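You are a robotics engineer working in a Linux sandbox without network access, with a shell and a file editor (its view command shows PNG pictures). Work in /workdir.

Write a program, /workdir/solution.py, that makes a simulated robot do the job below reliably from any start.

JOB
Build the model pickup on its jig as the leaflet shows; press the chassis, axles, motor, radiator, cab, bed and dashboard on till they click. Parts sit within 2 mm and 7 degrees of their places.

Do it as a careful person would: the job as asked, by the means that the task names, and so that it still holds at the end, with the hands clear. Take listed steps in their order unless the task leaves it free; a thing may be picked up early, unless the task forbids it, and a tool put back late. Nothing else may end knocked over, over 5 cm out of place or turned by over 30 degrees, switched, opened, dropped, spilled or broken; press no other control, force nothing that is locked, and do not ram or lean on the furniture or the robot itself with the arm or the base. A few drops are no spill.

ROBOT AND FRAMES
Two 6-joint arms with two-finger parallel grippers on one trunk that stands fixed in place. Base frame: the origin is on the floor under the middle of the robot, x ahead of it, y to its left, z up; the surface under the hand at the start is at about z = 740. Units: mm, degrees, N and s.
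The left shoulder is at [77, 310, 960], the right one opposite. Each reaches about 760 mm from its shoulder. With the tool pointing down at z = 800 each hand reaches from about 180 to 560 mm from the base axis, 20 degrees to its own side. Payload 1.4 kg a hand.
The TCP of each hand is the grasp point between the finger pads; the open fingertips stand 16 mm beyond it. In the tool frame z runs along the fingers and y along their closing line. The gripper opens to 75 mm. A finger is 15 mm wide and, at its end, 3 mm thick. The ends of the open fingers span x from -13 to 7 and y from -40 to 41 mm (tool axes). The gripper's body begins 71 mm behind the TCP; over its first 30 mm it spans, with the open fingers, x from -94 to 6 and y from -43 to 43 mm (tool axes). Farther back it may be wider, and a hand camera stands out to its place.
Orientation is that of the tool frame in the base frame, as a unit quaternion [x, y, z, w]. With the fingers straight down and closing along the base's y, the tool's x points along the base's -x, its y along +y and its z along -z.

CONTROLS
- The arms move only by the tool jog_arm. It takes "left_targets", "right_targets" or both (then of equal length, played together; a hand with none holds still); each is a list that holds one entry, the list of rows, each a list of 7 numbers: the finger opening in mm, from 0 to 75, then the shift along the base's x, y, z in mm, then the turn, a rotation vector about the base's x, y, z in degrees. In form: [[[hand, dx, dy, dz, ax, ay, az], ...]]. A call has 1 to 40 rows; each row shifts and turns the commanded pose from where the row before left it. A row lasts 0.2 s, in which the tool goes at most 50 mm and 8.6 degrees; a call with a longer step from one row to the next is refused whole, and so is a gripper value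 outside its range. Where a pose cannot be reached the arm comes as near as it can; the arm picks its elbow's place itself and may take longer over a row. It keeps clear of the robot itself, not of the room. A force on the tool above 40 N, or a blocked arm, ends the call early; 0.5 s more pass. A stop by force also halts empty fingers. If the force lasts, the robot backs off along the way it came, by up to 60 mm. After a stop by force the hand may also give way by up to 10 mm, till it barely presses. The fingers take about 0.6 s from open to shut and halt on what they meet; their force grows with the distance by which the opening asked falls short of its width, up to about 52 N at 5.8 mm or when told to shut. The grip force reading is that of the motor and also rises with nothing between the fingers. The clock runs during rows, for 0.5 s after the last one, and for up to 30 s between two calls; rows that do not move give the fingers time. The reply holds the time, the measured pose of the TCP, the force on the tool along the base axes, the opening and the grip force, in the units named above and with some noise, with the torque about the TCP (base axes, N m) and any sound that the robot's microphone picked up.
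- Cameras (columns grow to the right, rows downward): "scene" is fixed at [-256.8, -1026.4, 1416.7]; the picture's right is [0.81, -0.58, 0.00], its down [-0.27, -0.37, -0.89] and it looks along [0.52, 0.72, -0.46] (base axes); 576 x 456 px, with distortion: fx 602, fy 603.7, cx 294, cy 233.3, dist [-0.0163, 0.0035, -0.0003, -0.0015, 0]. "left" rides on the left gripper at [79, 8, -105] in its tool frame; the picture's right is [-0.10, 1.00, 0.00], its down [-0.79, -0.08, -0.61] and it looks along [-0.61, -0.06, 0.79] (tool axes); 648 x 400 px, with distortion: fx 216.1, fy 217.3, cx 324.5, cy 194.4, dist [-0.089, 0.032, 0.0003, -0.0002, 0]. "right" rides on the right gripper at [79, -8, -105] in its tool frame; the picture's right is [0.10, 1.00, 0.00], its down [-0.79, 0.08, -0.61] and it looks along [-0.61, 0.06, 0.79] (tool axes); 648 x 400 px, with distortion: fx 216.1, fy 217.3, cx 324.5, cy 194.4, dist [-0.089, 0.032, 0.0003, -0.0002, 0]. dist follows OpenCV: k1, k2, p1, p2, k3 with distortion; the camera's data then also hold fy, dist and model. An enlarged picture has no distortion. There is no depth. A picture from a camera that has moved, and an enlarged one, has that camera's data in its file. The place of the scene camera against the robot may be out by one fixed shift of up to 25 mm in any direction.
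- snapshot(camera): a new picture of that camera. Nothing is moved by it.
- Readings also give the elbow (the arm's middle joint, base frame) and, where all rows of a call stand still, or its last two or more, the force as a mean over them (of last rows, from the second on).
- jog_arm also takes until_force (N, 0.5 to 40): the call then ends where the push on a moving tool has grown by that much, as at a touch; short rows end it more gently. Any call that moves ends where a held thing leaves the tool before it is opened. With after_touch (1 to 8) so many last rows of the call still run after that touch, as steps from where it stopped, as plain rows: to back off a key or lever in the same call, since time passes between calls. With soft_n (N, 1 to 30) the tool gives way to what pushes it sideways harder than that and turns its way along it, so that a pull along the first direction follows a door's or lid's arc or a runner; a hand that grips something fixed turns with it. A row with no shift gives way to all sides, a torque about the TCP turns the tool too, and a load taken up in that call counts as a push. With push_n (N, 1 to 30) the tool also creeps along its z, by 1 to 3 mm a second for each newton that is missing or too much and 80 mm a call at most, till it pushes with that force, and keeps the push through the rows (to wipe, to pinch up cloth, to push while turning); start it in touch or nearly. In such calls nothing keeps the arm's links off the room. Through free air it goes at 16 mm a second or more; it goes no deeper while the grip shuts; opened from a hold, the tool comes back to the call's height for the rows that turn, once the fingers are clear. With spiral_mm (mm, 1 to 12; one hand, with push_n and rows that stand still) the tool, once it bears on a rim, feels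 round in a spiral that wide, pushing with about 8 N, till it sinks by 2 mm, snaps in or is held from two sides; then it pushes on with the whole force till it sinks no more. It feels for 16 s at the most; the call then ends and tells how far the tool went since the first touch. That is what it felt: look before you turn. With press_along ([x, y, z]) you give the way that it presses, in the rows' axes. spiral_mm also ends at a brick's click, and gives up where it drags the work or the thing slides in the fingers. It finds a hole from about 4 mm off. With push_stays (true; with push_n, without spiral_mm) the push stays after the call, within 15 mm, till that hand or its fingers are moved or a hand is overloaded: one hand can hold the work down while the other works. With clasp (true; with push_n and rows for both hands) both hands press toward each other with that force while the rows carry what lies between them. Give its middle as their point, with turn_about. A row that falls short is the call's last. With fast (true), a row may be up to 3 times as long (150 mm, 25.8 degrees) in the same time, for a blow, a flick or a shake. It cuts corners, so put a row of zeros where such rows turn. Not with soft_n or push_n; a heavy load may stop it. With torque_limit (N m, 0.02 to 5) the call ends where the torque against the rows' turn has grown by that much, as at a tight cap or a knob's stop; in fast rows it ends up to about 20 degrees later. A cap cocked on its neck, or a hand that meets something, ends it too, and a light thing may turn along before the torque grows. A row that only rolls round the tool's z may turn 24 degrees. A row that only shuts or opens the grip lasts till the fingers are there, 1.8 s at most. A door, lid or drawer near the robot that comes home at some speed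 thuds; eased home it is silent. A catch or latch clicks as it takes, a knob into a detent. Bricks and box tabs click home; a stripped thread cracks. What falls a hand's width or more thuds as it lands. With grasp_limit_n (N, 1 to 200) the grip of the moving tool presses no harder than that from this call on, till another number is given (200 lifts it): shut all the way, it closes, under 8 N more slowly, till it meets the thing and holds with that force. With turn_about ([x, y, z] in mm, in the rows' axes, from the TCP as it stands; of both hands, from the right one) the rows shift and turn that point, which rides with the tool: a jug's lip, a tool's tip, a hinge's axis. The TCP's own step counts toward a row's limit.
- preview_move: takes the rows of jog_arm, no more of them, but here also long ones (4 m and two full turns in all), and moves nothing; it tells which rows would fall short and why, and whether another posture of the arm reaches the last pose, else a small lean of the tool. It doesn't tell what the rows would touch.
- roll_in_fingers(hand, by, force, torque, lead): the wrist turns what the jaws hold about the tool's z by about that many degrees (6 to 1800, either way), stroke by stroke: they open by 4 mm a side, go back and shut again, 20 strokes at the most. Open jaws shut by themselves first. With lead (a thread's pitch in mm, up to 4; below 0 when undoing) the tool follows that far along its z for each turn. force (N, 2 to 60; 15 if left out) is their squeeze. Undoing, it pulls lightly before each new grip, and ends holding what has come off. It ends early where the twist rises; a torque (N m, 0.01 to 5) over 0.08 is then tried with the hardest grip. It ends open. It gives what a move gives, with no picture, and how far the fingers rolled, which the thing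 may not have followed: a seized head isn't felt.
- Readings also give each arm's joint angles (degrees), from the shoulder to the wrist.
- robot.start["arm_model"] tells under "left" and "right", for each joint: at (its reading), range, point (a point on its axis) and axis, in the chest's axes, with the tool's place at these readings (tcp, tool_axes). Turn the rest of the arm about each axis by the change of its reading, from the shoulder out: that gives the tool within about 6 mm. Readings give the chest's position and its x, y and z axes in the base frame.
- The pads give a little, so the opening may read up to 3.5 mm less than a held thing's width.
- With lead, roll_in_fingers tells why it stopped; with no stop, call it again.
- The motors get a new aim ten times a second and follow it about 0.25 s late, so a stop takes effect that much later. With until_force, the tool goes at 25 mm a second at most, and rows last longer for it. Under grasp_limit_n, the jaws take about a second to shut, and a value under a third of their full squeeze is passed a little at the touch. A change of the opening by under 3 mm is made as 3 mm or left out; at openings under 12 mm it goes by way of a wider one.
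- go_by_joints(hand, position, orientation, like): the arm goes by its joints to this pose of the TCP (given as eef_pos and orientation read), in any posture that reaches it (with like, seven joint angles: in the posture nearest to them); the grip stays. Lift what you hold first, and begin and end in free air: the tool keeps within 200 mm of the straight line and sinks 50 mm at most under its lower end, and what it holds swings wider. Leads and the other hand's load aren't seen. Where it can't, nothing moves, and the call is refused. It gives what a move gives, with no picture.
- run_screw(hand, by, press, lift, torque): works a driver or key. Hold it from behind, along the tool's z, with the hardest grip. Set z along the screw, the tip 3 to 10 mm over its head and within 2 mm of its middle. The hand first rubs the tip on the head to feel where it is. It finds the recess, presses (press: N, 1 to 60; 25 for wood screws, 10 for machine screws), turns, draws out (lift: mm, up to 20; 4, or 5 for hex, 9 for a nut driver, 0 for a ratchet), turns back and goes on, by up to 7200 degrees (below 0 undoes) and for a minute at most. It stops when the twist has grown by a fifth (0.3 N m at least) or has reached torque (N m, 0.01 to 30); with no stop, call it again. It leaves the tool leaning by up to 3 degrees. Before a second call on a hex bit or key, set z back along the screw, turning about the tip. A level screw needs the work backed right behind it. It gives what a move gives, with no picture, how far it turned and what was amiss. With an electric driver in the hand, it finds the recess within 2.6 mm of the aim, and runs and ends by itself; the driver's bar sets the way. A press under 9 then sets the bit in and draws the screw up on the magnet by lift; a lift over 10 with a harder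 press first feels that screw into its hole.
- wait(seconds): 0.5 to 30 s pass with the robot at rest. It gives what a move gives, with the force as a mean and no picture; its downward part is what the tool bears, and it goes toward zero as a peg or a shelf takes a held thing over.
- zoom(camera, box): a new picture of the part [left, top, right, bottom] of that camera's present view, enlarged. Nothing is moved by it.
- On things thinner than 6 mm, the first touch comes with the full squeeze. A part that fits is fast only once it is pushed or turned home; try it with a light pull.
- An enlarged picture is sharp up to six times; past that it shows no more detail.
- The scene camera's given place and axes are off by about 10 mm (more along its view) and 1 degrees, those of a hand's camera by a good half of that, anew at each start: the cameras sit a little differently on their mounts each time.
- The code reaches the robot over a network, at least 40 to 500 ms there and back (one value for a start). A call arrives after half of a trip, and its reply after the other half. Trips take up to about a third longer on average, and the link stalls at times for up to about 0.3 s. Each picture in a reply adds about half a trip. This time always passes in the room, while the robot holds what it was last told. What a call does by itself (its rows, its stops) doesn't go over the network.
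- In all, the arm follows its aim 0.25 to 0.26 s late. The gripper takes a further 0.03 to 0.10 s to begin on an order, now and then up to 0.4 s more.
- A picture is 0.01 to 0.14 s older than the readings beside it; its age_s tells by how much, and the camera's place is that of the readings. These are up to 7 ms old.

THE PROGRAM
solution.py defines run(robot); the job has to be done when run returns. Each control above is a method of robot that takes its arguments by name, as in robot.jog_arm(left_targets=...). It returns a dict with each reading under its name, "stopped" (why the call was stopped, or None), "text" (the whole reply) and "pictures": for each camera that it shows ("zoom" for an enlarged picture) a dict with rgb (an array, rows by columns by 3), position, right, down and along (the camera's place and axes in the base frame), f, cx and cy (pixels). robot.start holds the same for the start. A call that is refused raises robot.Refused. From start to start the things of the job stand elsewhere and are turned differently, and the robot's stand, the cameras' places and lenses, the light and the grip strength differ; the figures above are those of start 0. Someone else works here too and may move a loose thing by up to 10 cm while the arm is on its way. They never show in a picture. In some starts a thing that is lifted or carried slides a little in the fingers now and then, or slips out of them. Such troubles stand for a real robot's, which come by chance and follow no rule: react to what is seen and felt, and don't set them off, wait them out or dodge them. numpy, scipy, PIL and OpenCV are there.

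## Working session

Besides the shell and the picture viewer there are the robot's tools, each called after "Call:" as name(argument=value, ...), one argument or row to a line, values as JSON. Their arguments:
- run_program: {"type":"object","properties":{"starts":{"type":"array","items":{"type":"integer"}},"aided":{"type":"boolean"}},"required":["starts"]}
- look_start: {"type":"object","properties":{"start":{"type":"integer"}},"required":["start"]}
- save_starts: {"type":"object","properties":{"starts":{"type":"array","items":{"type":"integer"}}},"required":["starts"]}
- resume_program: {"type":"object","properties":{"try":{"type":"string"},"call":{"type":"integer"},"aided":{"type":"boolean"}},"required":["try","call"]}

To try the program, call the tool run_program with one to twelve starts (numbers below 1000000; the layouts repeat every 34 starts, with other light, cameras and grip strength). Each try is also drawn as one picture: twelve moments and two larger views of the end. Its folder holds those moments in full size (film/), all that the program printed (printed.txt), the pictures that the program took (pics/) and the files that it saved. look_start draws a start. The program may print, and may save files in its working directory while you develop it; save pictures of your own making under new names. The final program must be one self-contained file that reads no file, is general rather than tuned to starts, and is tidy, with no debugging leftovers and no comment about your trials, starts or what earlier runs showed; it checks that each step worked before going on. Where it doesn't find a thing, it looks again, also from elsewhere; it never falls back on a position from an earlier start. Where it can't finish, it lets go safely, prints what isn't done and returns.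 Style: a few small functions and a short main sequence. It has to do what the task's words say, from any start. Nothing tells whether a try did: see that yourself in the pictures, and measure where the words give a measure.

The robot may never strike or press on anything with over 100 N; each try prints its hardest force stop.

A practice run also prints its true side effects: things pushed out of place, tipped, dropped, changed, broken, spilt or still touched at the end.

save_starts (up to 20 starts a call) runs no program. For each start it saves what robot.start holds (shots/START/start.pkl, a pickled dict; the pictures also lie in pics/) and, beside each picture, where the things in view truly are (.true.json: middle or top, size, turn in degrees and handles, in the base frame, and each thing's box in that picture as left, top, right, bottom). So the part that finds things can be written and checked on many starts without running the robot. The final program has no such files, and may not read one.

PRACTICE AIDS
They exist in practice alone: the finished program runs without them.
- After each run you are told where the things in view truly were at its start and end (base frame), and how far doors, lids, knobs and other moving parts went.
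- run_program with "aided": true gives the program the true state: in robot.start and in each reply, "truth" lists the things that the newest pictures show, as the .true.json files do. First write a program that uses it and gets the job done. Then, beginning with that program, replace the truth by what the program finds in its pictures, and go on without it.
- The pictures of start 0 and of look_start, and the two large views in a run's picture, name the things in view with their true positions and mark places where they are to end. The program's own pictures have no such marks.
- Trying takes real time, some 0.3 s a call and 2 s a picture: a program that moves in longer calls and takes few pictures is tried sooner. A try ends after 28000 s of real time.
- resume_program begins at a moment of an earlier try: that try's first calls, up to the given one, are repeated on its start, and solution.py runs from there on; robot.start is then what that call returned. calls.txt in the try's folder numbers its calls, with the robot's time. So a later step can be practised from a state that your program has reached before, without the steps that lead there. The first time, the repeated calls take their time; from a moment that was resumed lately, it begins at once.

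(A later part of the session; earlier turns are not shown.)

```bash
cd /workdir && cat src/11_planning.py src/07_kinds.py
```

```text
# ---------------------------------------------------------------- planning grips

STAND_OFF, LIFT, REGRIP_COST = 35, 31, 12


def pad_area(shape, tool, width):
    """The smaller of the two areas in which the pads bear on a shape."""
    x, y, z = apply(inv(tool), shape.skin[:, :3]).T
    under = (z < 16) & (z > -13) & (x < 6) & (x > -7 + 0.86 * (z - 16))
    return min(shape.skin[under & (abs(side * y - width / 2) < 0.8), 6].sum() for side in (1, -1))


@lru_cache(None)
def grips_of(kind):
    """All ways to hold a kind of part: the tool's poses in its frame, the widths and the costs."""
    found = []
    for axis, width, cost, *places in kind.grips:
        frame, hand = pose(rotation=Rotation.align_vectors([axis], [Y])[0].as_matrix()), hand_shape(round(width + 2))
        for place, angle, flip in itertools.product(places, range(0, 360, 10), TWO_WAYS):
            for depth in (17.5, 15, 12.5, 8, 3):
                tool = pose(place) @ frame @ spin(1, angle) @ flip @ pose((1, 0, -depth))
                if room_in(hand, tool, kind.shape.cloud, 1) < 0.3:
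                    break
                area = pad_area(kind.shape, tool, width)
                found += [(tool, width, cost + 100 / area)] if area >= 20 else []
    return tuple(map(np.array, zip(*found)))


def lean_of(tools):
    return np.degrees(np.arccos(-tools[..., 2, 2].clip(-1, 1)))


def lean_cost(tools):
    return (lean_of(tools) / 35) ** 2 + (lean_of(tools) / 45) ** 4


@lru_cache(None)
def releases_of(kind):
    """The steady rests of a kind of part; for each of them and each grip, the tool's pose in which to let it go,
    and the cost. A hand that would lean far lets it go tipped or just above the mat, so that it falls into its rest."""
    rests, steadiness = map(np.array, zip(*[rest for k, rest in enumerate(kind.rests) if k == 0 or rest[1] > 13]))
    grips, steadiness = grips_of(kind)[0], steadiness[:, None]
    tools, tilt = rests[:, None] @ grips, np.linspace(0, np.minimum(0.65 * steadiness, 28), 4)
    tools = pose(rotation=turn(tilt[..., None] * unit(np.cross(Z, tools[..., :3, 2])))) @ tools
    part, hand = (apply(frames, shape.outline)[..., 2].min(-1) for frames, shape in ((tools @ inv(grips), kind.shape), (tools, hand_shape(40))))
    fall = np.maximum(part - hand + 1.5, 0)
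    costs = np.where(fall < 7, (60 * fall + 4 * tilt) / steadiness + 20 * tools[..., 2, 1] ** 2, np.inf)
    best = (costs + lean_cost(tools)).argmin(0), *np.indices(costs.shape[1:])
    return rests, moved(tools, (fall - part)[..., None] * Z)[best], costs[best]


class Stage:
    """For some poses of a part and all its grips: the tool's poses, and what they cost each arm."""

    def __init__(self, bench, kind, points, tools, costs=0, way=Z, care=1):
        self.arms, self.shape, self.points, self.tools, self.way = bench.arms, kind.shape, points, tools, way
        self.grips, self.widths, _ = grips_of(kind)
        self.costs, self.openings = np.full((len(tools), len(self.arms), len(self.grips)), np.inf), {}
        costs = costs + care * lean_cost(tools)
        where, which = np.nonzero((lean_of(tools) < 72) & np.isfinite(costs))
        clear = room_below(hand_shape(40).outline, tools[where, which]) > 1.2
        where, which = where[clear], which[clear]
        for k, arm in enumerate(self.arms):
            margin = np.min([arm.margin(near) for near in self.near(tools[where, which])], 0)
            self.costs[where, k, which] = np.where(margin > 2, costs[where, which] + 5 * np.exp(-margin.clip(0) / 5), np.inf)

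    def near(self, tools):
        """The tool's poses at the part, drawn back empty, and lifted with it."""
        return tools, tools @ pose(-STAND_OFF * Z), moved(tools, LIFT * self.way)

    def check(self, where, arm, which):
        """Adds the cost of a lack of room, and finds the opening that leaves most; tells whether that was news."""
        if (where, arm, which) in self.openings:
            return False
        tool, width, part = self.tools[where, which], self.widths[which], inv(self.grips[which])
        at, back, lifted = self.near(tool)
        points = self.points[((self.points - apply(tool, (0, 0, -60))) ** 2).sum(1) < 170 ** 2]
        room = min(*(room_in(hand_shape(round(width)), frame, points, 6) for frame in (at, (at + lifted) / 2, lifted)),
                   room_in(self.shape, lifted @ part, points, 6), room_at_trunk(self.arms[arm], np.array([at, back, lifted])).min() - 1.5)
        opened, points = (-np.inf, 0), np.r_[points, apply(tool @ part, self.shape.cloud)]
        for opening in sorted({min(OPEN, round(width + 2 * slack)) for slack in (7, 4, 2.5, 1.5)}, reverse=True):
            hand = hand_shape(opening)
            if room > 0.5 and opened[0] < min(room, (opening - width) / 2):
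                opened = max(opened, (min(room, *(room_in(hand, frame, points, 6) for frame in (at, (at + back) / 2, back))), opening))
        room = min(opened[0], room_below(hand_shape(max(opened[1], round(width))).outline, tool) + 1.5)
        self.costs[where, arm, which] += 8 * np.exp(-room / 1.5) if room > 0.5 else np.inf
        self.openings[where, arm, which] = opened[1]
        return True

    def check_all(self):
        for entry in np.argwhere(np.isfinite(self.costs)):
            self.check(*entry)


@dataclass
class Move:
    """A part is taken in one pose and left in another; the openings are those of the fingers there."""
    part: Thing
    arm: Arm
    grip: np.ndarray
    width: float
    source: np.ndarray
    target: np.ndarray
    openings: tuple
    last: bool


def cheapest_route(grip_costs, start, goal, leave=None, take=None):
    """The cost of the cheapest route, and its stops as (stage, pose, arm, grip)."""
    arrival = goal.costs.min(0) + grip_costs
    values, stations = [arrival], []
    for _ in range(3 if leave else 0):
        stations.append((take.costs + values[-1]).min((1, 2)) + REGRIP_COST)
        values.append(np.minimum(arrival, (leave.costs + stations[-1][:, None, None]).min(0) + grip_costs))
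    totals = start.costs + values.pop()
    where, *how = np.unravel_index(totals.argmin(), totals.shape)
    route = [(start, where, *how)]
    while stations:
        onward, after = leave.costs[:, how[0], how[1]] + stations.pop(), values.pop()
        if onward.min() >= goal.costs[:, how[0], how[1]].min():
            break
        where = onward.argmin()
        route.append((leave, where, *how))
        how = np.unravel_index((take.costs[where] + after).argmin(), after.shape)
        route.append((take, where, *how))
    return totals.min(), route + [(goal, goal.costs[:, how[0], how[1]].argmin(), *how)]


def checked_route(grip_costs, *stages):
    while True:
        cost, route = cheapest_route(grip_costs, *stages)
        if cost == np.inf or not any([stage.check(*entry) for stage, *entry in route]):
            return cost, route


def free_spots(bench, part, count=7):
    """Roomy spots on the mat within easy reach, away from the truck."""
    spots = np.array([(x, y, 0.0) for x in range(30, 331, 15) for y in range(-330, 331, 15)])
    room = np.minimum(cKDTree(bench.points(part)[:, :2]).query(spots[:, :2])[0], room_from(bench.model, spots) - 12) - part.kind.shape.radius
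    ahead = apply(inv(bench.arms[0].calibration.base), spots)[:, 0]
    worth = np.minimum(room, 60) - 0.1 * abs(ahead - 370) - 100 * (room < 12)
    found = []
    while len(found) < 3 or len(found) < count and worth.max() > -70:
        found.append(spots[worth.argmax()])
        worth[norm(spots - found[-1], axis=1) < 100] = -np.inf
    return np.array(found)


def on_the_mat(bench, part, points):
    """The stages in which a part is left at free spots of the mat, and taken up there again."""
    kind, places = part.kind, spin(2, np.arange(0, 360, 30), free_spots(bench, part)[:, None]).reshape(-1, 1, 1, 4, 4)
    rests, tools, costs = releases_of(kind)
    leave, take = ((places @ some).reshape(-1, *tools.shape[1:]) for some in (tools, rests[:, None] @ grips_of(kind)[0]))
    others = np.vstack([points, *(apply(thing.pose, thing.kind.shape.cloud) for thing in bench.model)])
    taken = cKDTree(others[:, :2]).query(apply((places[:, 0] @ rests).reshape(-1, 4, 4), kind.shape.cloud[::9])[..., :2], distance_upper_bound=8)[0]
    costs = np.where(np.isfinite(taken).any(1)[:, None], np.inf, np.tile(costs, (len(places), 1)))
    return Stage(bench, kind, points, leave, costs), Stage(bench, kind, points, take)


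def grip_costs_now(bench, kind):
    """What each grip costs each arm; those like one that failed cost more."""
    grips, _, costs = grips_of(kind)
    costs = np.tile(costs, (len(bench.arms), 1))
    for move in bench.failed_moves:
        if move.part.kind is kind:
            apart = np.min([norm(step_to(alike @ move.grip, grips), axis=1) for alike in kind.turns], 0) / 25
            costs += np.outer([6 if arm is move.arm else 2 for arm in bench.arms], np.exp(-apart ** 2))
    return costs


def first_move(bench, part, route, last):
    (start, first, arm, which), (stage, second, _, _) = route[:2]
    grip = start.grips[which]
    return Move(part, bench.arms[arm], grip, start.widths[which], start.tools[first, which] @ inv(grip), stage.tools[second, which] @ inv(grip),
                (start.openings[first, arm, which], stage.openings[second, arm, which]), last)


def plan(bench, part, slot, without=()):
    """The first move on the cheapest route of a part to a slot, by way of the mat if need be; or None."""
    kind, points = part.kind, bench.points(part, *without)
    grips, grip_costs = kind.turns[:, None] @ grips_of(kind)[0], grip_costs_now(bench, kind)
    start, goal = Stage(bench, kind, points, part.pose @ grips), Stage(bench, kind, points, slot.place @ grips, way=slot.way, care=2 + slot.clicks)
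    cost, route = checked_route(grip_costs, start, goal)
    if cost > REGRIP_COST + 5:
        start.check_all(), goal.check_all()
        cost, route = checked_route(grip_costs, start, goal, *on_the_mat(bench, part, points))
    return first_move(bench, part, route, len(route) == 2) if cost < np.inf else None


def plan_aside(bench, part):
    """A move of a part to a free spot of the mat, or None."""
    kind, points = part.kind, bench.points(part)
    start = Stage(bench, kind, points, part.pose @ kind.turns[:, None] @ grips_of(kind)[0])
    start.check_all()
    cost, route = checked_route(grip_costs_now(bench, kind), start, on_the_mat(bench, part, points)[0])
    return first_move(bench, part, route, False) if cost < np.inf else None


def plan_put_back(bench, move):
    """The tool's pose in which to leave a part after a move has failed: held as it was found, at a roomy spot on the mat."""
    arm, points = move.arm, bench.points(move.part)
    lying = moved(move.source, -np.r_[move.source[:2, 3], apply(move.source, move.part.kind.shape.outline)[:, 2].min()])
    spots = np.r_[free_spots(bench, move.part), [move.source[:3, 3] * (1, 1, 0)]]
    frames = (spin(2, np.arange(0, 360, 30), spots[:, None]) @ lying).reshape(-1, 4, 4)

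    def room(frame):
        tool = frame @ move.grip
        return min(room_in(move.part.kind.shape, frame, points, 15), room_in(hand_shape(move.openings[0]), tool, points, 15),
                   room_at_trunk(arm, tool), arm.margin(tool), arm.margin(moved(tool, LIFT * Z)))

    return max(frames, key=room) @ move.grip


def plan_press(bench, slot):
    """An arm, and the pose in which its shut fingertips touch the part in a slot."""
    yaw, lean = np.array(list(itertools.product(range(-165, 181, 15), range(-30, 41, 10)))).T
    tools, hand, points = tool_down((0, 0, 0), yaw, lean), hand_shape(0), bench.points()
    tips = apply(tools, hand.corners[hand.corners[:, 2] > 15])
    reach = ((tips - tips.mean(1, keepdims=True)) @ slot.way).min(1, keepdims=True)
    tools = moved(tools, apply(slot.place, slot.spot) - tips.mean(1) - reach * slot.way)
    margins = np.array([np.minimum(arm.margin(tools), arm.margin(moved(tools, 25 * slot.way))) for arm in bench.arms])
    costs = np.where(margins > 2, 5 * np.exp(-margins.clip(0) / 5) + (lean / 20) ** 2, np.inf)
    for k in np.flatnonzero(np.isfinite(costs).any(0)):
        room = min(room_in(hand, moved(tools[k], height * slot.way), points, 5) for height in (5, 15, 25))
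        costs[:, k] += 8 * np.exp(-room / 1.5) if room > 1 else np.inf
    if costs.min() == np.inf:
        raise Mishap("no finger gets at it")
    arm, k = np.unravel_index(costs.argmin(), costs.shape)
    return bench.arms[arm], tools[k]


# ---------------------------------------------------------------- kinds of things and how they can lie

ONE_WAY, TWO_WAYS = spin(2, [0]), spin(2, [0, 180])
ROUND = (spin(1, np.arange(0, 360, 15)) @ TWO_WAYS[:, None]).reshape(-1, 4, 4)


@dataclass(eq=False)
class Kind:
    """A kind of thing. The turns leave it as it is; a grip is (closing axis, width, cost, places between the pads)."""
    name: str
    shape: Shape
    count: int = 1
    turns: np.ndarray = field(default_factory=lambda: ONE_WAY)
    grips: tuple = ()

    @cached_property
    def weight_middle(self):
        return np.average(self.shape.middles, 0, [solid.hull.volume for solid in self.shape.solids])

    @cached_property
    def rests(self):
        """Its poses at rest on a flat top, upright first, each with the tilt at which it topples."""
        hull, middle, found = ConvexHull(self.shape.corners), self.weight_middle, []
        for down in np.r_[[-Z], np.unique(hull.equations[:, :3].round(3), axis=0)]:
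            rest = pose(rotation=Rotation.align_vectors([-Z], [down])[0].as_matrix())
            corners = apply(rest, self.shape.outline)
            rest[:3, 3] = -np.r_[apply(rest, middle)[:2], corners[:, 2].min()]
            corners = apply(rest, self.shape.outline)
            foot = cv2.convexHull(corners[corners[:, 2] < 0.25, :2].astype(np.float32))
            found.append((rest, np.degrees(np.arctan2(cv2.pointPolygonTest(foot, (0, 0), True), apply(rest, middle)[2]))))
        rests = found[:1]
        for rest, steadiness in sorted(found[1:], key=lambda item: -item[1]) if self.grips else ():
            if steadiness > 7 and all(((other @ self.turns)[:, 2, :3] @ rest[2, :3]).max() < 0.95 for other, _ in rests):
                rests.append((rest, steadiness))
        return rests


JIG = Kind("jig", jig_shape())
RACK = Kind("rack", rack_shape(), turns=TWO_WAYS)
LEAFLET = Kind("leaflet", leaflet_shape())
CHASSIS = Kind("chassis", chassis_shape(), grips=((Y, 43.6, 0, (0, 0, 6)), (Y, 43.6, 2, (-20, 0, 6), (20, 0, 6))))
AXLE = Kind("axle", axle_shape(), 2, TWO_WAYS, ((X, 11.8, 0, (0, 0, 6)), (X, 11.8, 1, (0, -10, 6), (0, 10, 6)), (Z, 9.8, 1, (0, 0, 4.9))))
WHEEL = Kind("wheel", wheel_shape(), 4, ROUND, ((X, 46, 0, (0, 0, 0)),))
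MOTOR = Kind("motor", motor_shape(), grips=((X, 41.6, 0, (0, 0, 20)), (Y, 43, 5, (0, 0, 17))))
RADIATOR = Kind("radiator", radiator_shape(), grips=((X, 9.1, 0, (0, 0, 30)), (Y, 35.6, 1, (0, 0, 9), (0, 0, 13), (3, 0, 8)),
                                                     (Z, 40.8, 4, (0, 0, 20.4))))
CAB = Kind("cab", cab_shape(), grips=((Y, 60, 0, (0, 0, 18)), (X, 65.8, 2, (0, 0, 20)), (X, 2.7, 3, (-31.5, 0, 21)),
                                      (X, 18.1, 3, (23.9, 0, 21))))
SEAT = Kind("seat", seat_shape(), 2, grips=((turn((0, -5.5, 0)) @ X, 6.8, 0, (-10, 0, 28.5)), (X, 23.8, 3, (0, 0, 7)),
                                            (Y, 22, 1, (-10, 0, 28.5), (-9, 0, 18), (0, 0, 7)), (Z, 12.5, 3, (4, 0, 6.2))))
DASHBOARD = Kind("dashboard", dashboard_shape(), grips=((Y, 57.2, 0, (0, 0, 6)), (X, 17.6, 0.5, (0, -3, 6), (0, -9, 6))))
WINDSHIELD = Kind("windshield", windshield_shape(), 1, TWO_WAYS, ((X, 11.6, 0, (0, 0, 5.3)), (Y, 53.2, 1, (0, 0, 5.3)),
                                                                  (Y, 52.6, 4, (0, 0, 14))))
BED = Kind("bed", bed_shape(), grips=((Y, 56, 0, (0, 0, 20)), (Y, 56, 1, (15, 0, 20)), (X, 59.8, 1, (0, 0, 18)),
                                      (X, 2.9, 3, (-28.4, 0, 22))))
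TANK = Kind("tank", tank_shape(), 1, TWO_WAYS, ((Y, 38, 0, (0, 0, 17.5)), (X, 20.6, 1, (0, 0, 17.5))))
ROLL_BAR = Kind("roll bar", roll_bar_shape(), 1, TWO_WAYS, ((Y, 45.4, 0, (0, 0, 27), (0, 0, 17)), (X, 5.4, 2, (0, -15, 37), (0, 15, 37)),
                                                            (X, 13, 2, (0, 0, 5.5))))
BUMPER = Kind("bumper", bumper_shape(), 2, grips=((X, 11.6, 0, (0, 0, 6)), (Y, 66, 1, (0, 0, 6), (4, 0, 6)), (Z, 11.4, 1, (0, 0, 5.7))))
PARTS = [CHASSIS, AXLE, WHEEL, MOTOR, RADIATOR, CAB, SEAT, DASHBOARD, WINDSHIELD, BED, TANK, ROLL_BAR, BUMPER]


@dataclass(eq=False)
class Slot:
    """A part's place on the jig. It slides in along an axis by the depth; at the spot a finger can press it home."""
    jig: object
    kind: Kind
    on_jig: np.ndarray
    spot: tuple
    clicks: bool = False
    axis: np.ndarray = field(default_factory=lambda: Z)
    depth: float = 6
    part: object = None
    clicked: bool = False
    presses: int = 0

    @property
    def place(self):
        return self.jig.pose @ self.on_jig

    @property
    def way(self):
        """The direction in which its part comes off."""
        return self.jig.pose[:3, :3] @ self.axis

    def around(self, angles):
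        """Directions across its way."""
        return Rotation.align_vectors([self.way], [Z])[0].apply(spin(2, angles)[..., :3, 0])

    @property
    def forces(self):
        """The steps by which the push on its part rises. Sideways the jig stands only a light one."""
        return (7, 10, 15, 20, 25, 30, 34) if self.clicks else (5, 10) if self.axis[2] else (2.5, 2.5, 4)


def leaflet_steps(jig):
    """The slots on the jig, in the leaflet's order."""
    chassis = pose((0, 0, 32.1))
    cab, bed = chassis @ pose((-13, 0, 10)), chassis @ pose((-79, 0, 10))
    return [Slot(jig, *step) for step in (
        (CHASSIS, chassis, (-10, 18, 10), True),
        *((AXLE, chassis @ pose((x, 0, 10)), (0, 0, 9.8), True) for x in (98, -88)),
        *((WHEEL, chassis @ pose((x, 42 * side, 15.3)), (0, 8.2 * side, 0), False, side * Y, 16) for x in (98, -88) for side in (1, -1)),
        (MOTOR, chassis @ pose((47, 0, 10)), (0, 0, 38), True),
        (RADIATOR, chassis @ pose((81, 0, 10)), (0, 0, 40.8), True),
        (CAB, cab, (0, 0, 9.2), True),
        *((SEAT, cab @ pose((-15, y, 9.1)), (3, 0, 12.5)) for y in (13.5, -13.5)),
        (DASHBOARD, cab @ pose((24, 0, 28)), (0, 0, 10), True),
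        (WINDSHIELD, cab @ pose((24, 0, 38)), (0, 0, 31.1)),
        (BED, bed, (3, 0, 16.2), True),
        (TANK, bed @ pose((-11, 0, 16.3)), (0, 0, 30.1)),
        (ROLL_BAR, bed @ pose((18, 0, 16.3)), (0, 0, 45.9)),
        *((BUMPER, chassis @ spin(2, yaw) @ pose((117, 0, 10)), (0, 0, 11.4)) for yaw in (0, 180)))]
```

```bash
cd /workdir && cat src/08_bench.py
```

```text
# ---------------------------------------------------------------- the bench and the room on it

@dataclass(eq=False)
class Thing:
    kind: Kind
    pose: np.ndarray
    quality: float = 0.0
    built_in: bool = False

    @property
    def loose(self):
        return self.kind in PARTS and not self.built_in

    @property
    def samples(self):
        """Some points all over it."""
        return apply(self.pose, self.kind.shape.cloud[::len(self.kind.shape.cloud) // 30])

    @property
    def inner(self):
        """Points just under its skin."""
        return apply(self.pose, self.kind.shape.skin[:, :3] - 1.3 * self.kind.shape.skin[:, 3:6])

    @property
    def middle(self):
        return apply(self.pose, self.kind.shape.middle)

    @property
    def evidence(self):
        """How much of the pictures it explains; parts stand upright more often than not."""
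        eyes = apply(inv(self.pose), self.middle + 500 * (spin(2, [0, 120, 240]) @ spin(1, 30))[:, :3, 2])
        length = np.mean([self.kind.shape.seen_edges(eye)[:, 3].sum() for eye in eyes])
        return (self.quality - 0.4 + 0.04 * (self.pose[2, 2] > 0.9)) * length ** 0.6

    @property
    def footprint(self):
        return cv2.convexHull(apply(self.pose, self.kind.shape.outline)[:, :2].astype(np.float32))[:, 0]

    @property
    def heights(self):
        return np.percentile(apply(self.pose, self.kind.shape.outline)[:, 2], (0, 100))


def on_mat(points, margin):
    return (abs(points[..., 0] - MAT_DEPTH / 2) < MAT_DEPTH / 2 + margin) & (abs(points[..., 1]) < MAT_HALF_WIDTH + margin)


def ground(points):
    """Height of the mat or the table under points."""
    return np.where(on_mat(points, 3), 0.0, -MAT_THICKNESS)


def room_in(shape, frame, points, reach):
    """How near the points come to a shape, up to the reach."""
    local = apply(inv(frame), points)
    near = ((local > shape.corners.min(0) - reach) & (local < shape.corners.max(0) + reach)).all(1)
    return shape.depth(local[near], reach).min(initial=reach)


def room_below(corners, frames):
    points = apply(frames, corners)
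    return (points[..., 2] - ground(points)).min(-1)


def settled(kind, frame):
    """The pose in which a part comes to rest on the bare bench when it is let go in this one."""
    rests = np.array([rest for rest, _ in kind.rests])[:, None] @ kind.turns
    up = max(rests[..., 2, :3].reshape(-1, 3), key=lambda up: up @ frame[2, :3])
    frame = stepped(kind.shape, frame, np.r_[0, 0, 0, Rotation.align_vectors([Z], [frame[:3, :3] @ up])[0].as_rotvec(degrees=True)])
    return moved(frame, -room_below(kind.shape.outline, frame) * Z)


def drop_of(thing, points):
    """How far a thing can fall before it meets the bench or the points."""
    heights = np.arange(0, room_below(thing.kind.shape.outline, thing.pose) + 2, 2)
    return next((height for height in heights if room_in(thing.kind.shape, moved(thing.pose, -height * Z), points, 2) < 1), max(heights, default=0))


def arm_balls(arm, q):
    """Middles of balls of 55 mm that cover the forearm."""
    frames = links(arm.side, q)
    elbow, wrist = (apply(arm.calibration.base, frames[k][..., :3, 3]) for k in (2, 3))
    return np.stack([wrist + share * (elbow - wrist) for share in (0, 0.25, 0.5)], -2)


def room_at_trunk(arm, tools):
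    """How near the hand comes to the shelf on which the arms stand."""
    points = apply(inv(arm.calibration.base) @ tools, np.r_[hand_shape(50).outline, hand_shape(50).edges[::25, :3]])
    return np.minimum(np.maximum(points[..., 0] - 162, points[..., 2] - 858), points[..., 0] - 130).min(-1)


def room_from(things, spots):
    """How far spots lie outside of the things' footprints."""
    footprints = [thing.footprint for thing in things]
    return np.array([min((-cv2.pointPolygonTest(footprint, tuple(spot), True) for footprint in footprints), default=99)
                     for spot in spots[:, :2].tolist()])


def parked(arm):
    """The tool's pose, in the base frame, when the arm is out of the way."""
    return tool_down((250, -430 * arm.side, 1000))


class Bench:
    """What stands on the table, and the arms' ways over it."""
    LIFTS = ((-99, 0), *itertools.product((50, 80, 115, 150), (0, 0.2)), *itertools.product((80, 130, 180), (0.4, 0.7, 1)))

    def __init__(self, arms):
        self.arms = arms
        self.things, self.clutter, self.slots = [], np.zeros((0, 3)), []
        self.suspects, self.failed_moves, self.truck_lost = [], [], False

    def all_of(self, kind):
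        return [thing for thing in self.things if thing.kind is kind]

    @property
    def truck(self):
        """The jig and the parts on it."""
        return self.all_of(JIG) + [thing for thing in self.things if thing.built_in]

    @property
    def model(self):
        """The parts as they are to stand."""
        return [Thing(slot.kind, slot.place) for slot in self.slots]

    def move_truck(self, frame):
        jig, *parts = self.truck
        for part in parts:
            part.pose = frame @ inv(jig.pose) @ part.pose
        jig.pose = frame

    def add(self, things):
        self.things += things
        self.clutter = self.clutter[room_from(things, self.clutter) > 12]

    def missing(self, kinds):
        counts = {kind: kind.count - len(self.all_of(kind)) for kind in kinds}
        return {kind: count for kind, count in counts.items() if count > 0}

    def beside(self, thing):
        """The other things, which it cannot reach into. The wheels stand in slots of the rack."""
        return [other for other in self.things if other is not thing and (other.kind, thing.kind) != (RACK, WHEEL)]

    def around(self, *but):
        return [(thing.kind.shape, thing.pose) for thing in self.things if thing not in but]

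    def points(self, *but):
        return np.vstack([self.clutter, *(apply(frame, shape.cloud) for shape, frame in self.around(*but))])

    def room_on_way(self, arm, postures, points, shapes):
        """The least room of the arm and of the shapes at its tool in these postures."""
        tools, least = arm.calibration.tool(postures, 0), 15.0
        for tool, balls in zip(tools, arm_balls(arm, postures)):
            for shape, held in shapes:
                high = points[points[:, 2] > apply(tool @ held, shape.outline)[:, 2].min() - least]
                least = min(least, room_in(shape, tool @ held, high, least), room_below(shape.outline, tool @ held))
            high = points[points[:, 2] > balls[:, 2].min() - 70]
            least = min(least, norm(high[:, None] - balls, axis=2).min(initial=np.inf) - 55)
        return min(least, room_at_trunk(arm, tools).min())

    def way_to(self, arm, tool):
        """The postures on the lowest way that leaves room, or None. A long way leads over anything that may have been moved."""
        points, start, goal, ways = self.points(arm.load), arm.q, arm.exact_joints(tool), []
        needed = self.room_on_way(arm, np.array([start, goal]), points, arm.shapes()) - 1
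        for height, share in self.LIFTS[int(norm(step_to(arm.tool, tool)[:2]) > 60):]:
            stops = [start, *(arm.raised(q, height, share) for q in (start, goal)), goal]
            postures = np.vstack([np.linspace(a, b, int(abs(b - a).max() / 2.5) + 2) for a, b in zip(stops, stops[1:])])
            if joint_margin(postures).min() > min(0, joint_margin(start) - 1):
                ways.append((self.room_on_way(arm, postures, points, arm.shapes()), stops))
                if ways[-1][0] >= needed:
                    break
        room, stops = max(ways, key=lambda way: way[0], default=(-np.inf, None))
        if room < min(needed - 1, 2):
            return None
        return [q for last, q in zip(stops, stops[1:]) if abs(q - last).max() > 0.01] or [goal]

    def travel(self, arm, tool, alone=False):
        """Moves an arm through free air to a pose, with the other one out of the way."""
        for other in self.arms:
            if other is not arm and not alone:
                self.park(other)
        for stride in (30 if arm.load else 40, 15):
            way = self.way_to(arm, tool)
            if way and arm.through(way, rest=2, stride=stride):
                return arm.anchor()
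        raise Mishap("the arm has no free way")

    def park(self, arm):
        if norm(arm.reading[:3, 3] - parked(arm)[:3, 3]) > 50:
            self.travel(arm, arm.calibration.base @ parked(arm), alone=True)

    def vantages(self, arm, spots, distance):
        """Reachable tool poses in which the camera looks at one of the spots past the fingers, and sees some of the mat."""
        angles = np.array(list(itertools.product(range(-165, 180, 15), range(-45, 60, 15), (-30, 0, 30))))
        tools = tool_down((0, 0, 0), *angles.T)
        cameras = tools @ arm.calibration.mount
        places = np.array(spots)[:, None] - apply(cameras, [distance * unit(np.array([0, -0.45, 1]))])[:, 0]
        tools = pose(places, tools[:, :3, :3]).reshape(-1, 4, 4)
        tools = tools[(arm.margin(tools) > 5) & ((inv(arm.calibration.base) @ tools @ arm.calibration.mount)[:, 0, 3] > 175)]
        tools = tools[(room_at_trunk(arm, tools) > 15) & (room_below(hand_shape(OPEN).outline, tools) > 50)]
        mat = np.array([(x, y, 0) for x in range(30, 331, 60) for y in range(-330, 331, 60)])
        return tools[worth_of_sight(tools @ arm.calibration.mount, mat)[0].sum(1) > 3]

    def go_and_look(self, arm, tools, spots, views, around=()):
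        """Takes a picture from the one of the poses that adds most to what the views show of the spots."""
        cameras = tools @ arm.calibration.mount
        worth, ways = worth_of_sight(cameras, spots)
        for view in views:
            known, known_ways = worth_of_sight(view.camera[None], spots)
            worth *= 1 - 0.95 * np.minimum(known, 1) * np.exp(5 * ((ways * known_ways).sum(-1) - 1))
        worth = worth.mean(1) * (1 - abs(arm.rough_joints(tools) - arm.q).max(1, initial=0) / 600)
        points, shapes, checked = self.points(), [*arm.shapes(), (hand_shape(OPEN), pose())], set()
        while worth.max(initial=0) > 0:
            k = worth.argmax()
            if k in checked and self.way_to(arm, tools[k]):
                self.travel(arm, tools[k])
                if arm.opening != OPEN:
                    arm.grip(OPEN)
                return arm.look()
            roomy = k not in checked and self.room_on_way(arm, arm.joints(tools[k:k + 1]), points, shapes) >= 15
            worth[k] *= roomy and min(1, 1.2 * unhidden(spots, cameras[k, :3, 3], around).mean())
            checked.add(k)
        return None


def worth_of_sight(cameras, spots):
    """How well cameras see spots (steeply, from near by, and clear of the hand), and from which directions."""
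    local, ways = apply(inv(cameras), spots), unit(cameras[:, None, :3, 3] - spots)
    x, y = np.moveaxis(local[..., :2] / np.maximum(local[..., 2:], 1), -1, 0)
    free = (abs(x) < 1.4) & (y > -0.85) & (y < np.where(abs(x) > 0.9, 0.8, -0.05))
    return free * np.clip((ways[..., 2] - 0.4) / 0.35, 0, 1) * 300 / np.maximum(norm(local, axis=-1), 250), ways
```

```bash
cd /workdir && cat src/05_arm.py
```

```text
# ---------------------------------------------------------------- the arms

CAMERA_MOUNT = {1: pose((79.1, -7.9, -104.6), turn((-30.57, -27.72, 81.05))),
                -1: pose((79.1, 7.9, -104.6), turn((-28.45, -31.36, 91.71)))}
OPEN = 75
STIFFNESS, FLEX = 1000 * np.array([80, 80, 80, 10, 10, 10]), 0.22


class Mishap(Exception):
    """Something did not go as planned."""


def turning(axes, levers):
    """The steps, as columns, of points at the ends of levers that turn by a degree about axes."""
    return np.swapaxes(np.concatenate([np.radians(np.cross(axes, levers)), axes + 0 * levers], -1), -1, -2)


class Calibration:
    """Maps an arm's readings to true poses in the world, learnt from the camera's sights of the grid.

    Its values: the shoulder's pose (6), the joints' zeros (6), their give under gravity (6), their
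    backlash (6) and the camera's seat on its mount (6). The joints make up for the shift that their
    zeros give the TCP in the home posture.
    """
    USUAL = np.r_[np.zeros(12), 0, 0.05, 0, 0.45, 0.4, 0, -0.13, 0, 0, 0, -0.04, 0, np.zeros(6)]
    DOUBT = np.r_[200, 200, 6, 1, 1, 1, 1, 1, 1, 3, 2, 2, 1e-3, 0.06, 0.06, 0.2, 0.5, 1e-3,
                  0.03, 0.01, 0.01, 0.01, 0.02, 0.02, 5, 5, 5, 0.6, 0.6, 0.6]
    SCATTER = np.diag([0.4, 0.4, 0.25, 0.06, 0.06, 0.07]) ** 2
    HOME = np.array([0, 6, 100, 74, 90, 0])

    def __init__(self, side):
        self.side, self.values, self.sights = side, self.USUAL.copy(), []
        self.spread, home = np.diag(self.DOUBT ** 2), links(side, self.HOME)
        self.making_up = -self.jacobian(home, home[-1][:3, 3]) * np.c_[[1, 1, 1, 0, 0, 0]]
        self.update_frames()

    def update_frames(self):
        self.base = moved(pose(shoulder(self.side) - (260, 0, MAT_HEIGHT)), self.values[:6]) @ pose(-shoulder(self.side))
        self.zeros, self.backlash = self.values[6:12], self.values[18:24]
        self.shift, self.mount = self.making_up[:3] @ self.zeros, moved(CAMERA_MOUNT[self.side], self.values[24:])

    def jacobian(self, frames, point):
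        """The step of a point of the hand for a degree of each joint."""
        axes = np.stack([frame[..., :3, k] * (self.side if k != 1 else 1) for frame, k in zip(frames, (2, 1, 1, 1, 0, 2))], -2)
        return turning(axes, point[..., None, :] - np.stack([frame[..., :3, 3] for frame in frames[:6]], -2))

    def effects(self, q, slack):
        """How the zeros, the give and the backlash turn the joints away from their readings."""
        frames, loads = links(self.side, np.maximum(q, (-np.inf, -np.inf, 25, -np.inf, -np.inf, -np.inf))), 0
        for link, middle, weight in ((1, (0, 0, 132), 12), (2, (-50, 0, 130), 10), (3, (0, 0, 50), 4), (5, (0, 0, 70), 10)):
            rise = self.jacobian(frames, (frames[link] @ (*middle, 1))[..., :3])[..., 2, :]
            loads = loads - np.degrees(rise) * weight / 1000 * (np.arange(6) <= link)
        zeros = np.eye(6) + np.linalg.solve(self.jacobian(frames, frames[-1][..., :3, 3]) + 1e-6 * np.eye(6), self.making_up)
        return np.concatenate([zeros, np.eye(6) * loads[..., None], np.eye(6) * (slack + 0 * q)[..., None]], -1)

    def tool(self, q, slack):
        return self.base @ links(self.side, q + self.effects(q, slack) @ self.values[6:24])[-1]

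    def linear(self, q, effects):
        """Camera poses for the readings, and how they change with the values."""
        frames = [self.base @ frame for frame in links(self.side, q + effects @ self.values[6:24])]
        camera = frames[-1] @ self.mount
        base, seat = np.tile(np.eye(6), (2, len(q), 1, 1))
        base[:, :, 3:] = turning(np.eye(3), camera[:, None, :3, 3] - apply(self.base, shoulder(self.side)))
        seat[:, :3, :3] = seat[:, 3:, 3:] = frames[-1][:, :3, :3]
        return camera, np.concatenate([base, self.jacobian(frames, camera[:, :3, 3]) @ effects, seat], 2)

    def doubt(self, q, slack):
        """Covariance of the camera's pose as told by a reading."""
        jacobian = self.linear(q[None], self.effects(q, slack)[None])[1][0]
        return jacobian @ self.spread @ jacobian.T + self.SCATTER

    def learn(self, q, slack, camera, spread):
        self.sights.append((q, self.effects(q, slack), camera, np.linalg.inv(spread + self.SCATTER)))
        q, effects, seen, weight = map(np.array, zip(*self.sights))
        for _ in range(3 if len(q) < 20 else 1):
            told, jacobian = self.linear(q, effects)
            error = step_to(told, seen)[..., None]
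            surprise = (np.swapaxes(error, 1, 2) @ weight @ error) if len(q) > 8 else 0
            weighted = np.swapaxes(jacobian, 1, 2) @ (weight / np.sqrt(1 + surprise / 20))
            self.spread = np.linalg.inv((weighted @ jacobian).sum(0) + np.diag(self.DOUBT ** -2))
            self.values += self.spread @ ((weighted @ error).sum(0)[:, 0] - (self.values - self.USUAL) / self.DOUBT ** 2)
            self.update_frames()


class Arm:
    """One arm, moved to poses of the world."""

    def __init__(self, robot, name):
        self.robot, self.name, self.side = robot, name, 1 if name == "right" else -1
        self.q, self.slack, self.clicks, self.mat = None, np.zeros(6), 0, np.log([90, 80, 120], dtype=np.float32)
        self.forget()
        self.note(robot.start)
        self.camera_as_told = apply(inv(self.reading), robot.start["pictures"][name]["position"])
        self.aim, self.adrift, self.opening = self.reading, True, OPEN
        self.load, self.load_in_view, self.load_gap = None, None, 0

    def forget(self):
        """Begins its calibration anew."""
        self.calibration, self.last_sight = Calibration(self.side), (np.zeros(6), np.zeros(6))

    def call(self, control, **arguments):
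        """Works a control of the robot and takes note of what it heard and read."""
        reply = getattr(self.robot, control)(**arguments)
        self.clicks += sum(line.startswith("heard") and "snap" in line for line in reply["text"].splitlines())
        if self.name + "_eef_pos" in reply:
            self.note(reply)
        return reply

    def note(self, reply):
        self.reading = pose(reply[self.name + "_eef_pos"], Rotation.from_quat(reply[self.name + "_orientation"]).as_matrix())
        q = joints_for(self.side, self.reading)
        if self.q is not None:
            self.slack = np.clip(self.slack + (q - self.q) / 0.14, -1, 1)
        self.q, self.gap, self.reply = q, reply[self.name + "_finger_gap"], reply
        self.force = np.array(reply.get(self.name + "_mean force", reply[self.name + "_ft_force"]))

    def remainder(self, q):
        """What the calibration left unexplained in the last sight; it holds only near that posture."""
        seen_at, step = self.last_sight
        return step * np.exp(-norm(q - seen_at) ** 2 / 25 ** 2)

    @property
    def tool(self):
        return moved(self.calibration.tool(self.q, self.slack), self.remainder(self.q))

    @property
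    def held(self):
        """The load's pose in the tool's frame. It is kept in the camera's, in which it was seen."""
        return self.calibration.mount @ self.load_in_view

    def hold(self, load, held):
        self.load, self.load_in_view, self.load_gap = load, inv(self.calibration.mount) @ held, self.gap

    def release(self):
        """Gives up the load where it is."""
        self.load.pose, self.load = self.tool @ self.held, None

    def rough_joints(self, tools):
        return joints_for(self.side, moved(inv(self.calibration.base) @ tools, -self.calibration.shift)) - self.calibration.zeros

    def joints(self, tools):
        """The joint readings at which the tool has these poses, backlash left aside."""
        q = rough = self.rough_joints(tools)
        for _ in range(3):
            q = q + (rough - self.rough_joints(self.calibration.tool(q, 0))).clip(-4, 4)
        return q

    def exact_joints(self, tool):
        q = self.joints(moved(tool, -self.remainder(self.rough_joints(tool))))
        way = q - (self.q + self.calibration.backlash * self.slack)
        return q - self.calibration.backlash * np.where(abs(way) > 0.03, np.sign(way), self.slack)

    def margin(self, tools):
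        """How far the joints, as read and as they truly stand, are from their stops in these poses."""
        read, true = self.rough_joints(tools), joints_for(self.side, inv(self.calibration.base) @ tools)
        return np.min([joint_margin(read), joint_margin(true), read[..., 2] - STRETCHED - norm(self.calibration.shift)], 0)

    def shapes(self):
        """The hand and its load, each with its pose in the tool's frame."""
        return [(hand_shape(round(max(self.gap, self.opening))), pose())] + ([(self.load.kind.shape, self.held)] if self.load else [])

    def raised(self, q, height, share):
        """The posture with the hand and its load at least at a height, and a share of the way to where it has most play."""
        tool = self.calibration.tool(q, 0)
        way = (apply(self.calibration.base, (330, -230 * self.side, 900)) - tool[:3, 3]) * (1, 1, 0)
        lowest = min(apply(tool @ held, shape.outline)[:, 2].min() for shape, held in self.shapes())
        step = share * way + Z * max(0, height - lowest)
        return self.joints(moved(tool, step)) if step.any() else q

    def play(self, aims, **options):
        """Runs through commanded poses of the base frame; tells whether the arm kept up with them."""
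        for first in range(0, len(aims), 40):
            path = np.array([self.aim, *aims[first:first + 40]])
            rows = np.c_[np.full(len(path) - 1, self.opening), step_to(path[:-1], path[1:])]
            reply = self.call("jog_arm", **{self.name + "_targets": [rows.round(4).tolist()]}, **options)
            stopped = reply["stopped"] or "short" in reply["text"] or options
            self.aim, self.adrift = (self.reading, True) if stopped else (path[-1], self.adrift)
            if self.load and self.gap < max(self.load_gap - 5, self.load_gap / 2):
                name = self.load.kind.name
                self.release()
                raise Mishap(f"the {name} slipped out of the fingers")
            if stopped:
                return False
        return True

    def anchor(self):
        """After a stop the commanded pose is known only roughly; this sets it anew. Needs free air."""
        if self.adrift:
            try:
                reply = self.call("go_by_joints", hand=self.name, position=self.aim[:3, 3].tolist(), like=self.reply[self.name + "_joint angles"],
                                  orientation=Rotation.from_matrix(self.aim[:3, :3]).as_quat().tolist())
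            except self.robot.Refused:
                return
            self.adrift = bool(reply["stopped"])

    def through(self, postures, rest=1, stride=40, **options):
        """Moves by the joints through the postures, in rows of at most the stride."""
        aims, start = [], joints_for(self.side, self.aim)
        for goal in postures:
            count = 1
            while True:
                path = links(self.side, np.linspace(start, goal, count + 1))[-1]
                steps = step_to(path[:-1], path[1:])
                need = max(norm(steps[:, :3], axis=1).max() / stride, norm(steps[:, 3:], axis=1).max() / 8.3)
                if need <= 1:
                    break
                count = max(count + 1, int(count * need))
            aims, start = aims + list(path[1:]), goal
        return self.play(aims + aims[-1:] * rest, **options)

    def straight(self, goal, stride=15, **options):
        """Moves in a straight line to a pose."""
        start = self.tool
        step = step_to(start, goal)
        count = int(norm(step[:3]) / 30) + 1
        between = [self.joints(moved(start, step * k / count)) for k in range(1, count)]
        return self.through(between + [self.exact_joints(goal)], stride=stride, **options)

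    @property
    def lead(self):
        """How far the joints' aim is ahead of them, which is what their friction takes."""
        return joints_for(self.side, self.aim) - self.q

    def creep(self, goal, way, across, along):
        """Goes on against the way to a pose nearby; while it misses by more than so much across and along
        the way, it backs up and comes again, unless something holds it up. Tells whether it got near."""
        run_up = self.joints(moved(goal, 10 * way)) - self.joints(goal)
        for gain, shares in ((1, (0.2, 0)), *[(0.6, (1, 0.6, 0.3, 0))] * 6):
            aim = joints_for(self.side, self.aim) + gain * (self.exact_joints(goal) - self.q)
            self.through([aim + share * run_up for share in shares], stride=6)
            miss = step_to(self.tool, goal)[:3]
            held_up = miss @ way < -3 and step_to(self.aim, self.reading)[:3] @ way > 10
            if held_up or norm(np.cross(miss, way)) < across and abs(miss @ way) < along:
                break
        return norm(miss) < 4

    def pushing(self, q, force, point):
        """The aim at which the soft joints, held up in a posture, push with a force at a point."""
        frames = [self.calibration.base @ frame for frame in links(self.side, q)]
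        torque = np.degrees(force @ self.calibration.jacobian(frames, point - self.calibration.base[:3, :3] @ self.calibration.shift)[:3])
        return q + np.degrees(torque / STIFFNESS)

    def grip(self, opening):
        self.opening = opening
        self.play([self.aim])

    def look(self):
        """A wide picture. The grid in it corrects the camera's pose and teaches the calibration."""
        for _ in range(3):
            picture = self.call("snapshot", camera=self.name)["pictures"][self.name]
            if norm(apply(self.reading, self.camera_as_told) - picture["position"]) < 0.9:
                break
            self.call("wait", seconds=0.5)
        view = View(picture, self.tool @ self.calibration.mount)
        doubt = np.sqrt(np.diag(self.calibration.doubt(self.q, self.slack)))
        fit = camera_from_grid(view, (2 * doubt[2], 2 * doubt[3:].max()))
        view.hand = [(jaws_shape(round(self.gap)), self.tool)]
        view.mat = self.mat = mat_colour(view.rgb, self.mat)
        if fit is None:
            return view
        told, view.camera = view.camera, fit[0]
        shift = cells_off(view) if doubt[:2].max() > 3.5 else np.zeros(2)
        view.camera = told if shift is None else moved(view.camera, -np.r_[shift, 0])
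        if shift is None or (abs(step_to(told, view.camera)) > 6 * np.hypot(doubt, np.sqrt(np.diag(fit[1])))).any():
            view.camera = told
            return view
        self.calibration.learn(self.q, self.slack, view.camera, fit[1])
        tool = self.calibration.tool(self.q, self.slack)
        told, scatter = tool @ self.calibration.mount, 4 * Calibration.SCATTER
        view.camera = moved(told, scatter @ np.linalg.solve(scatter + fit[1], step_to(told, view.camera)))
        self.last_sight = self.q, step_to(tool, view.camera @ inv(self.calibration.mount))
        view.sure, view.hand = True, [(jaws_shape(round(self.gap)), self.tool)]
        return view

    def enlarge(self, view, pixels):
        """An enlarged picture that holds some pixels of the wide view that was just taken."""
        pixels = np.clip(pixels, 0, view.size)
        low, high = pixels.min(0), pixels.max(0)
        half = view.size / 2 * np.clip(((high - low) / view.size).max(), 1 / 6, 1)
        middle = np.clip((low + high) / 2, half, view.size - half)
        box = np.r_[middle - half, middle + half].round().astype(int).tolist()
        close = View(self.call("zoom", camera=self.name, box=box)["pictures"]["zoom"], view.camera)
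        close.sure, close.hand, close.mat = view.sure, view.hand, view.mat
        return close
```

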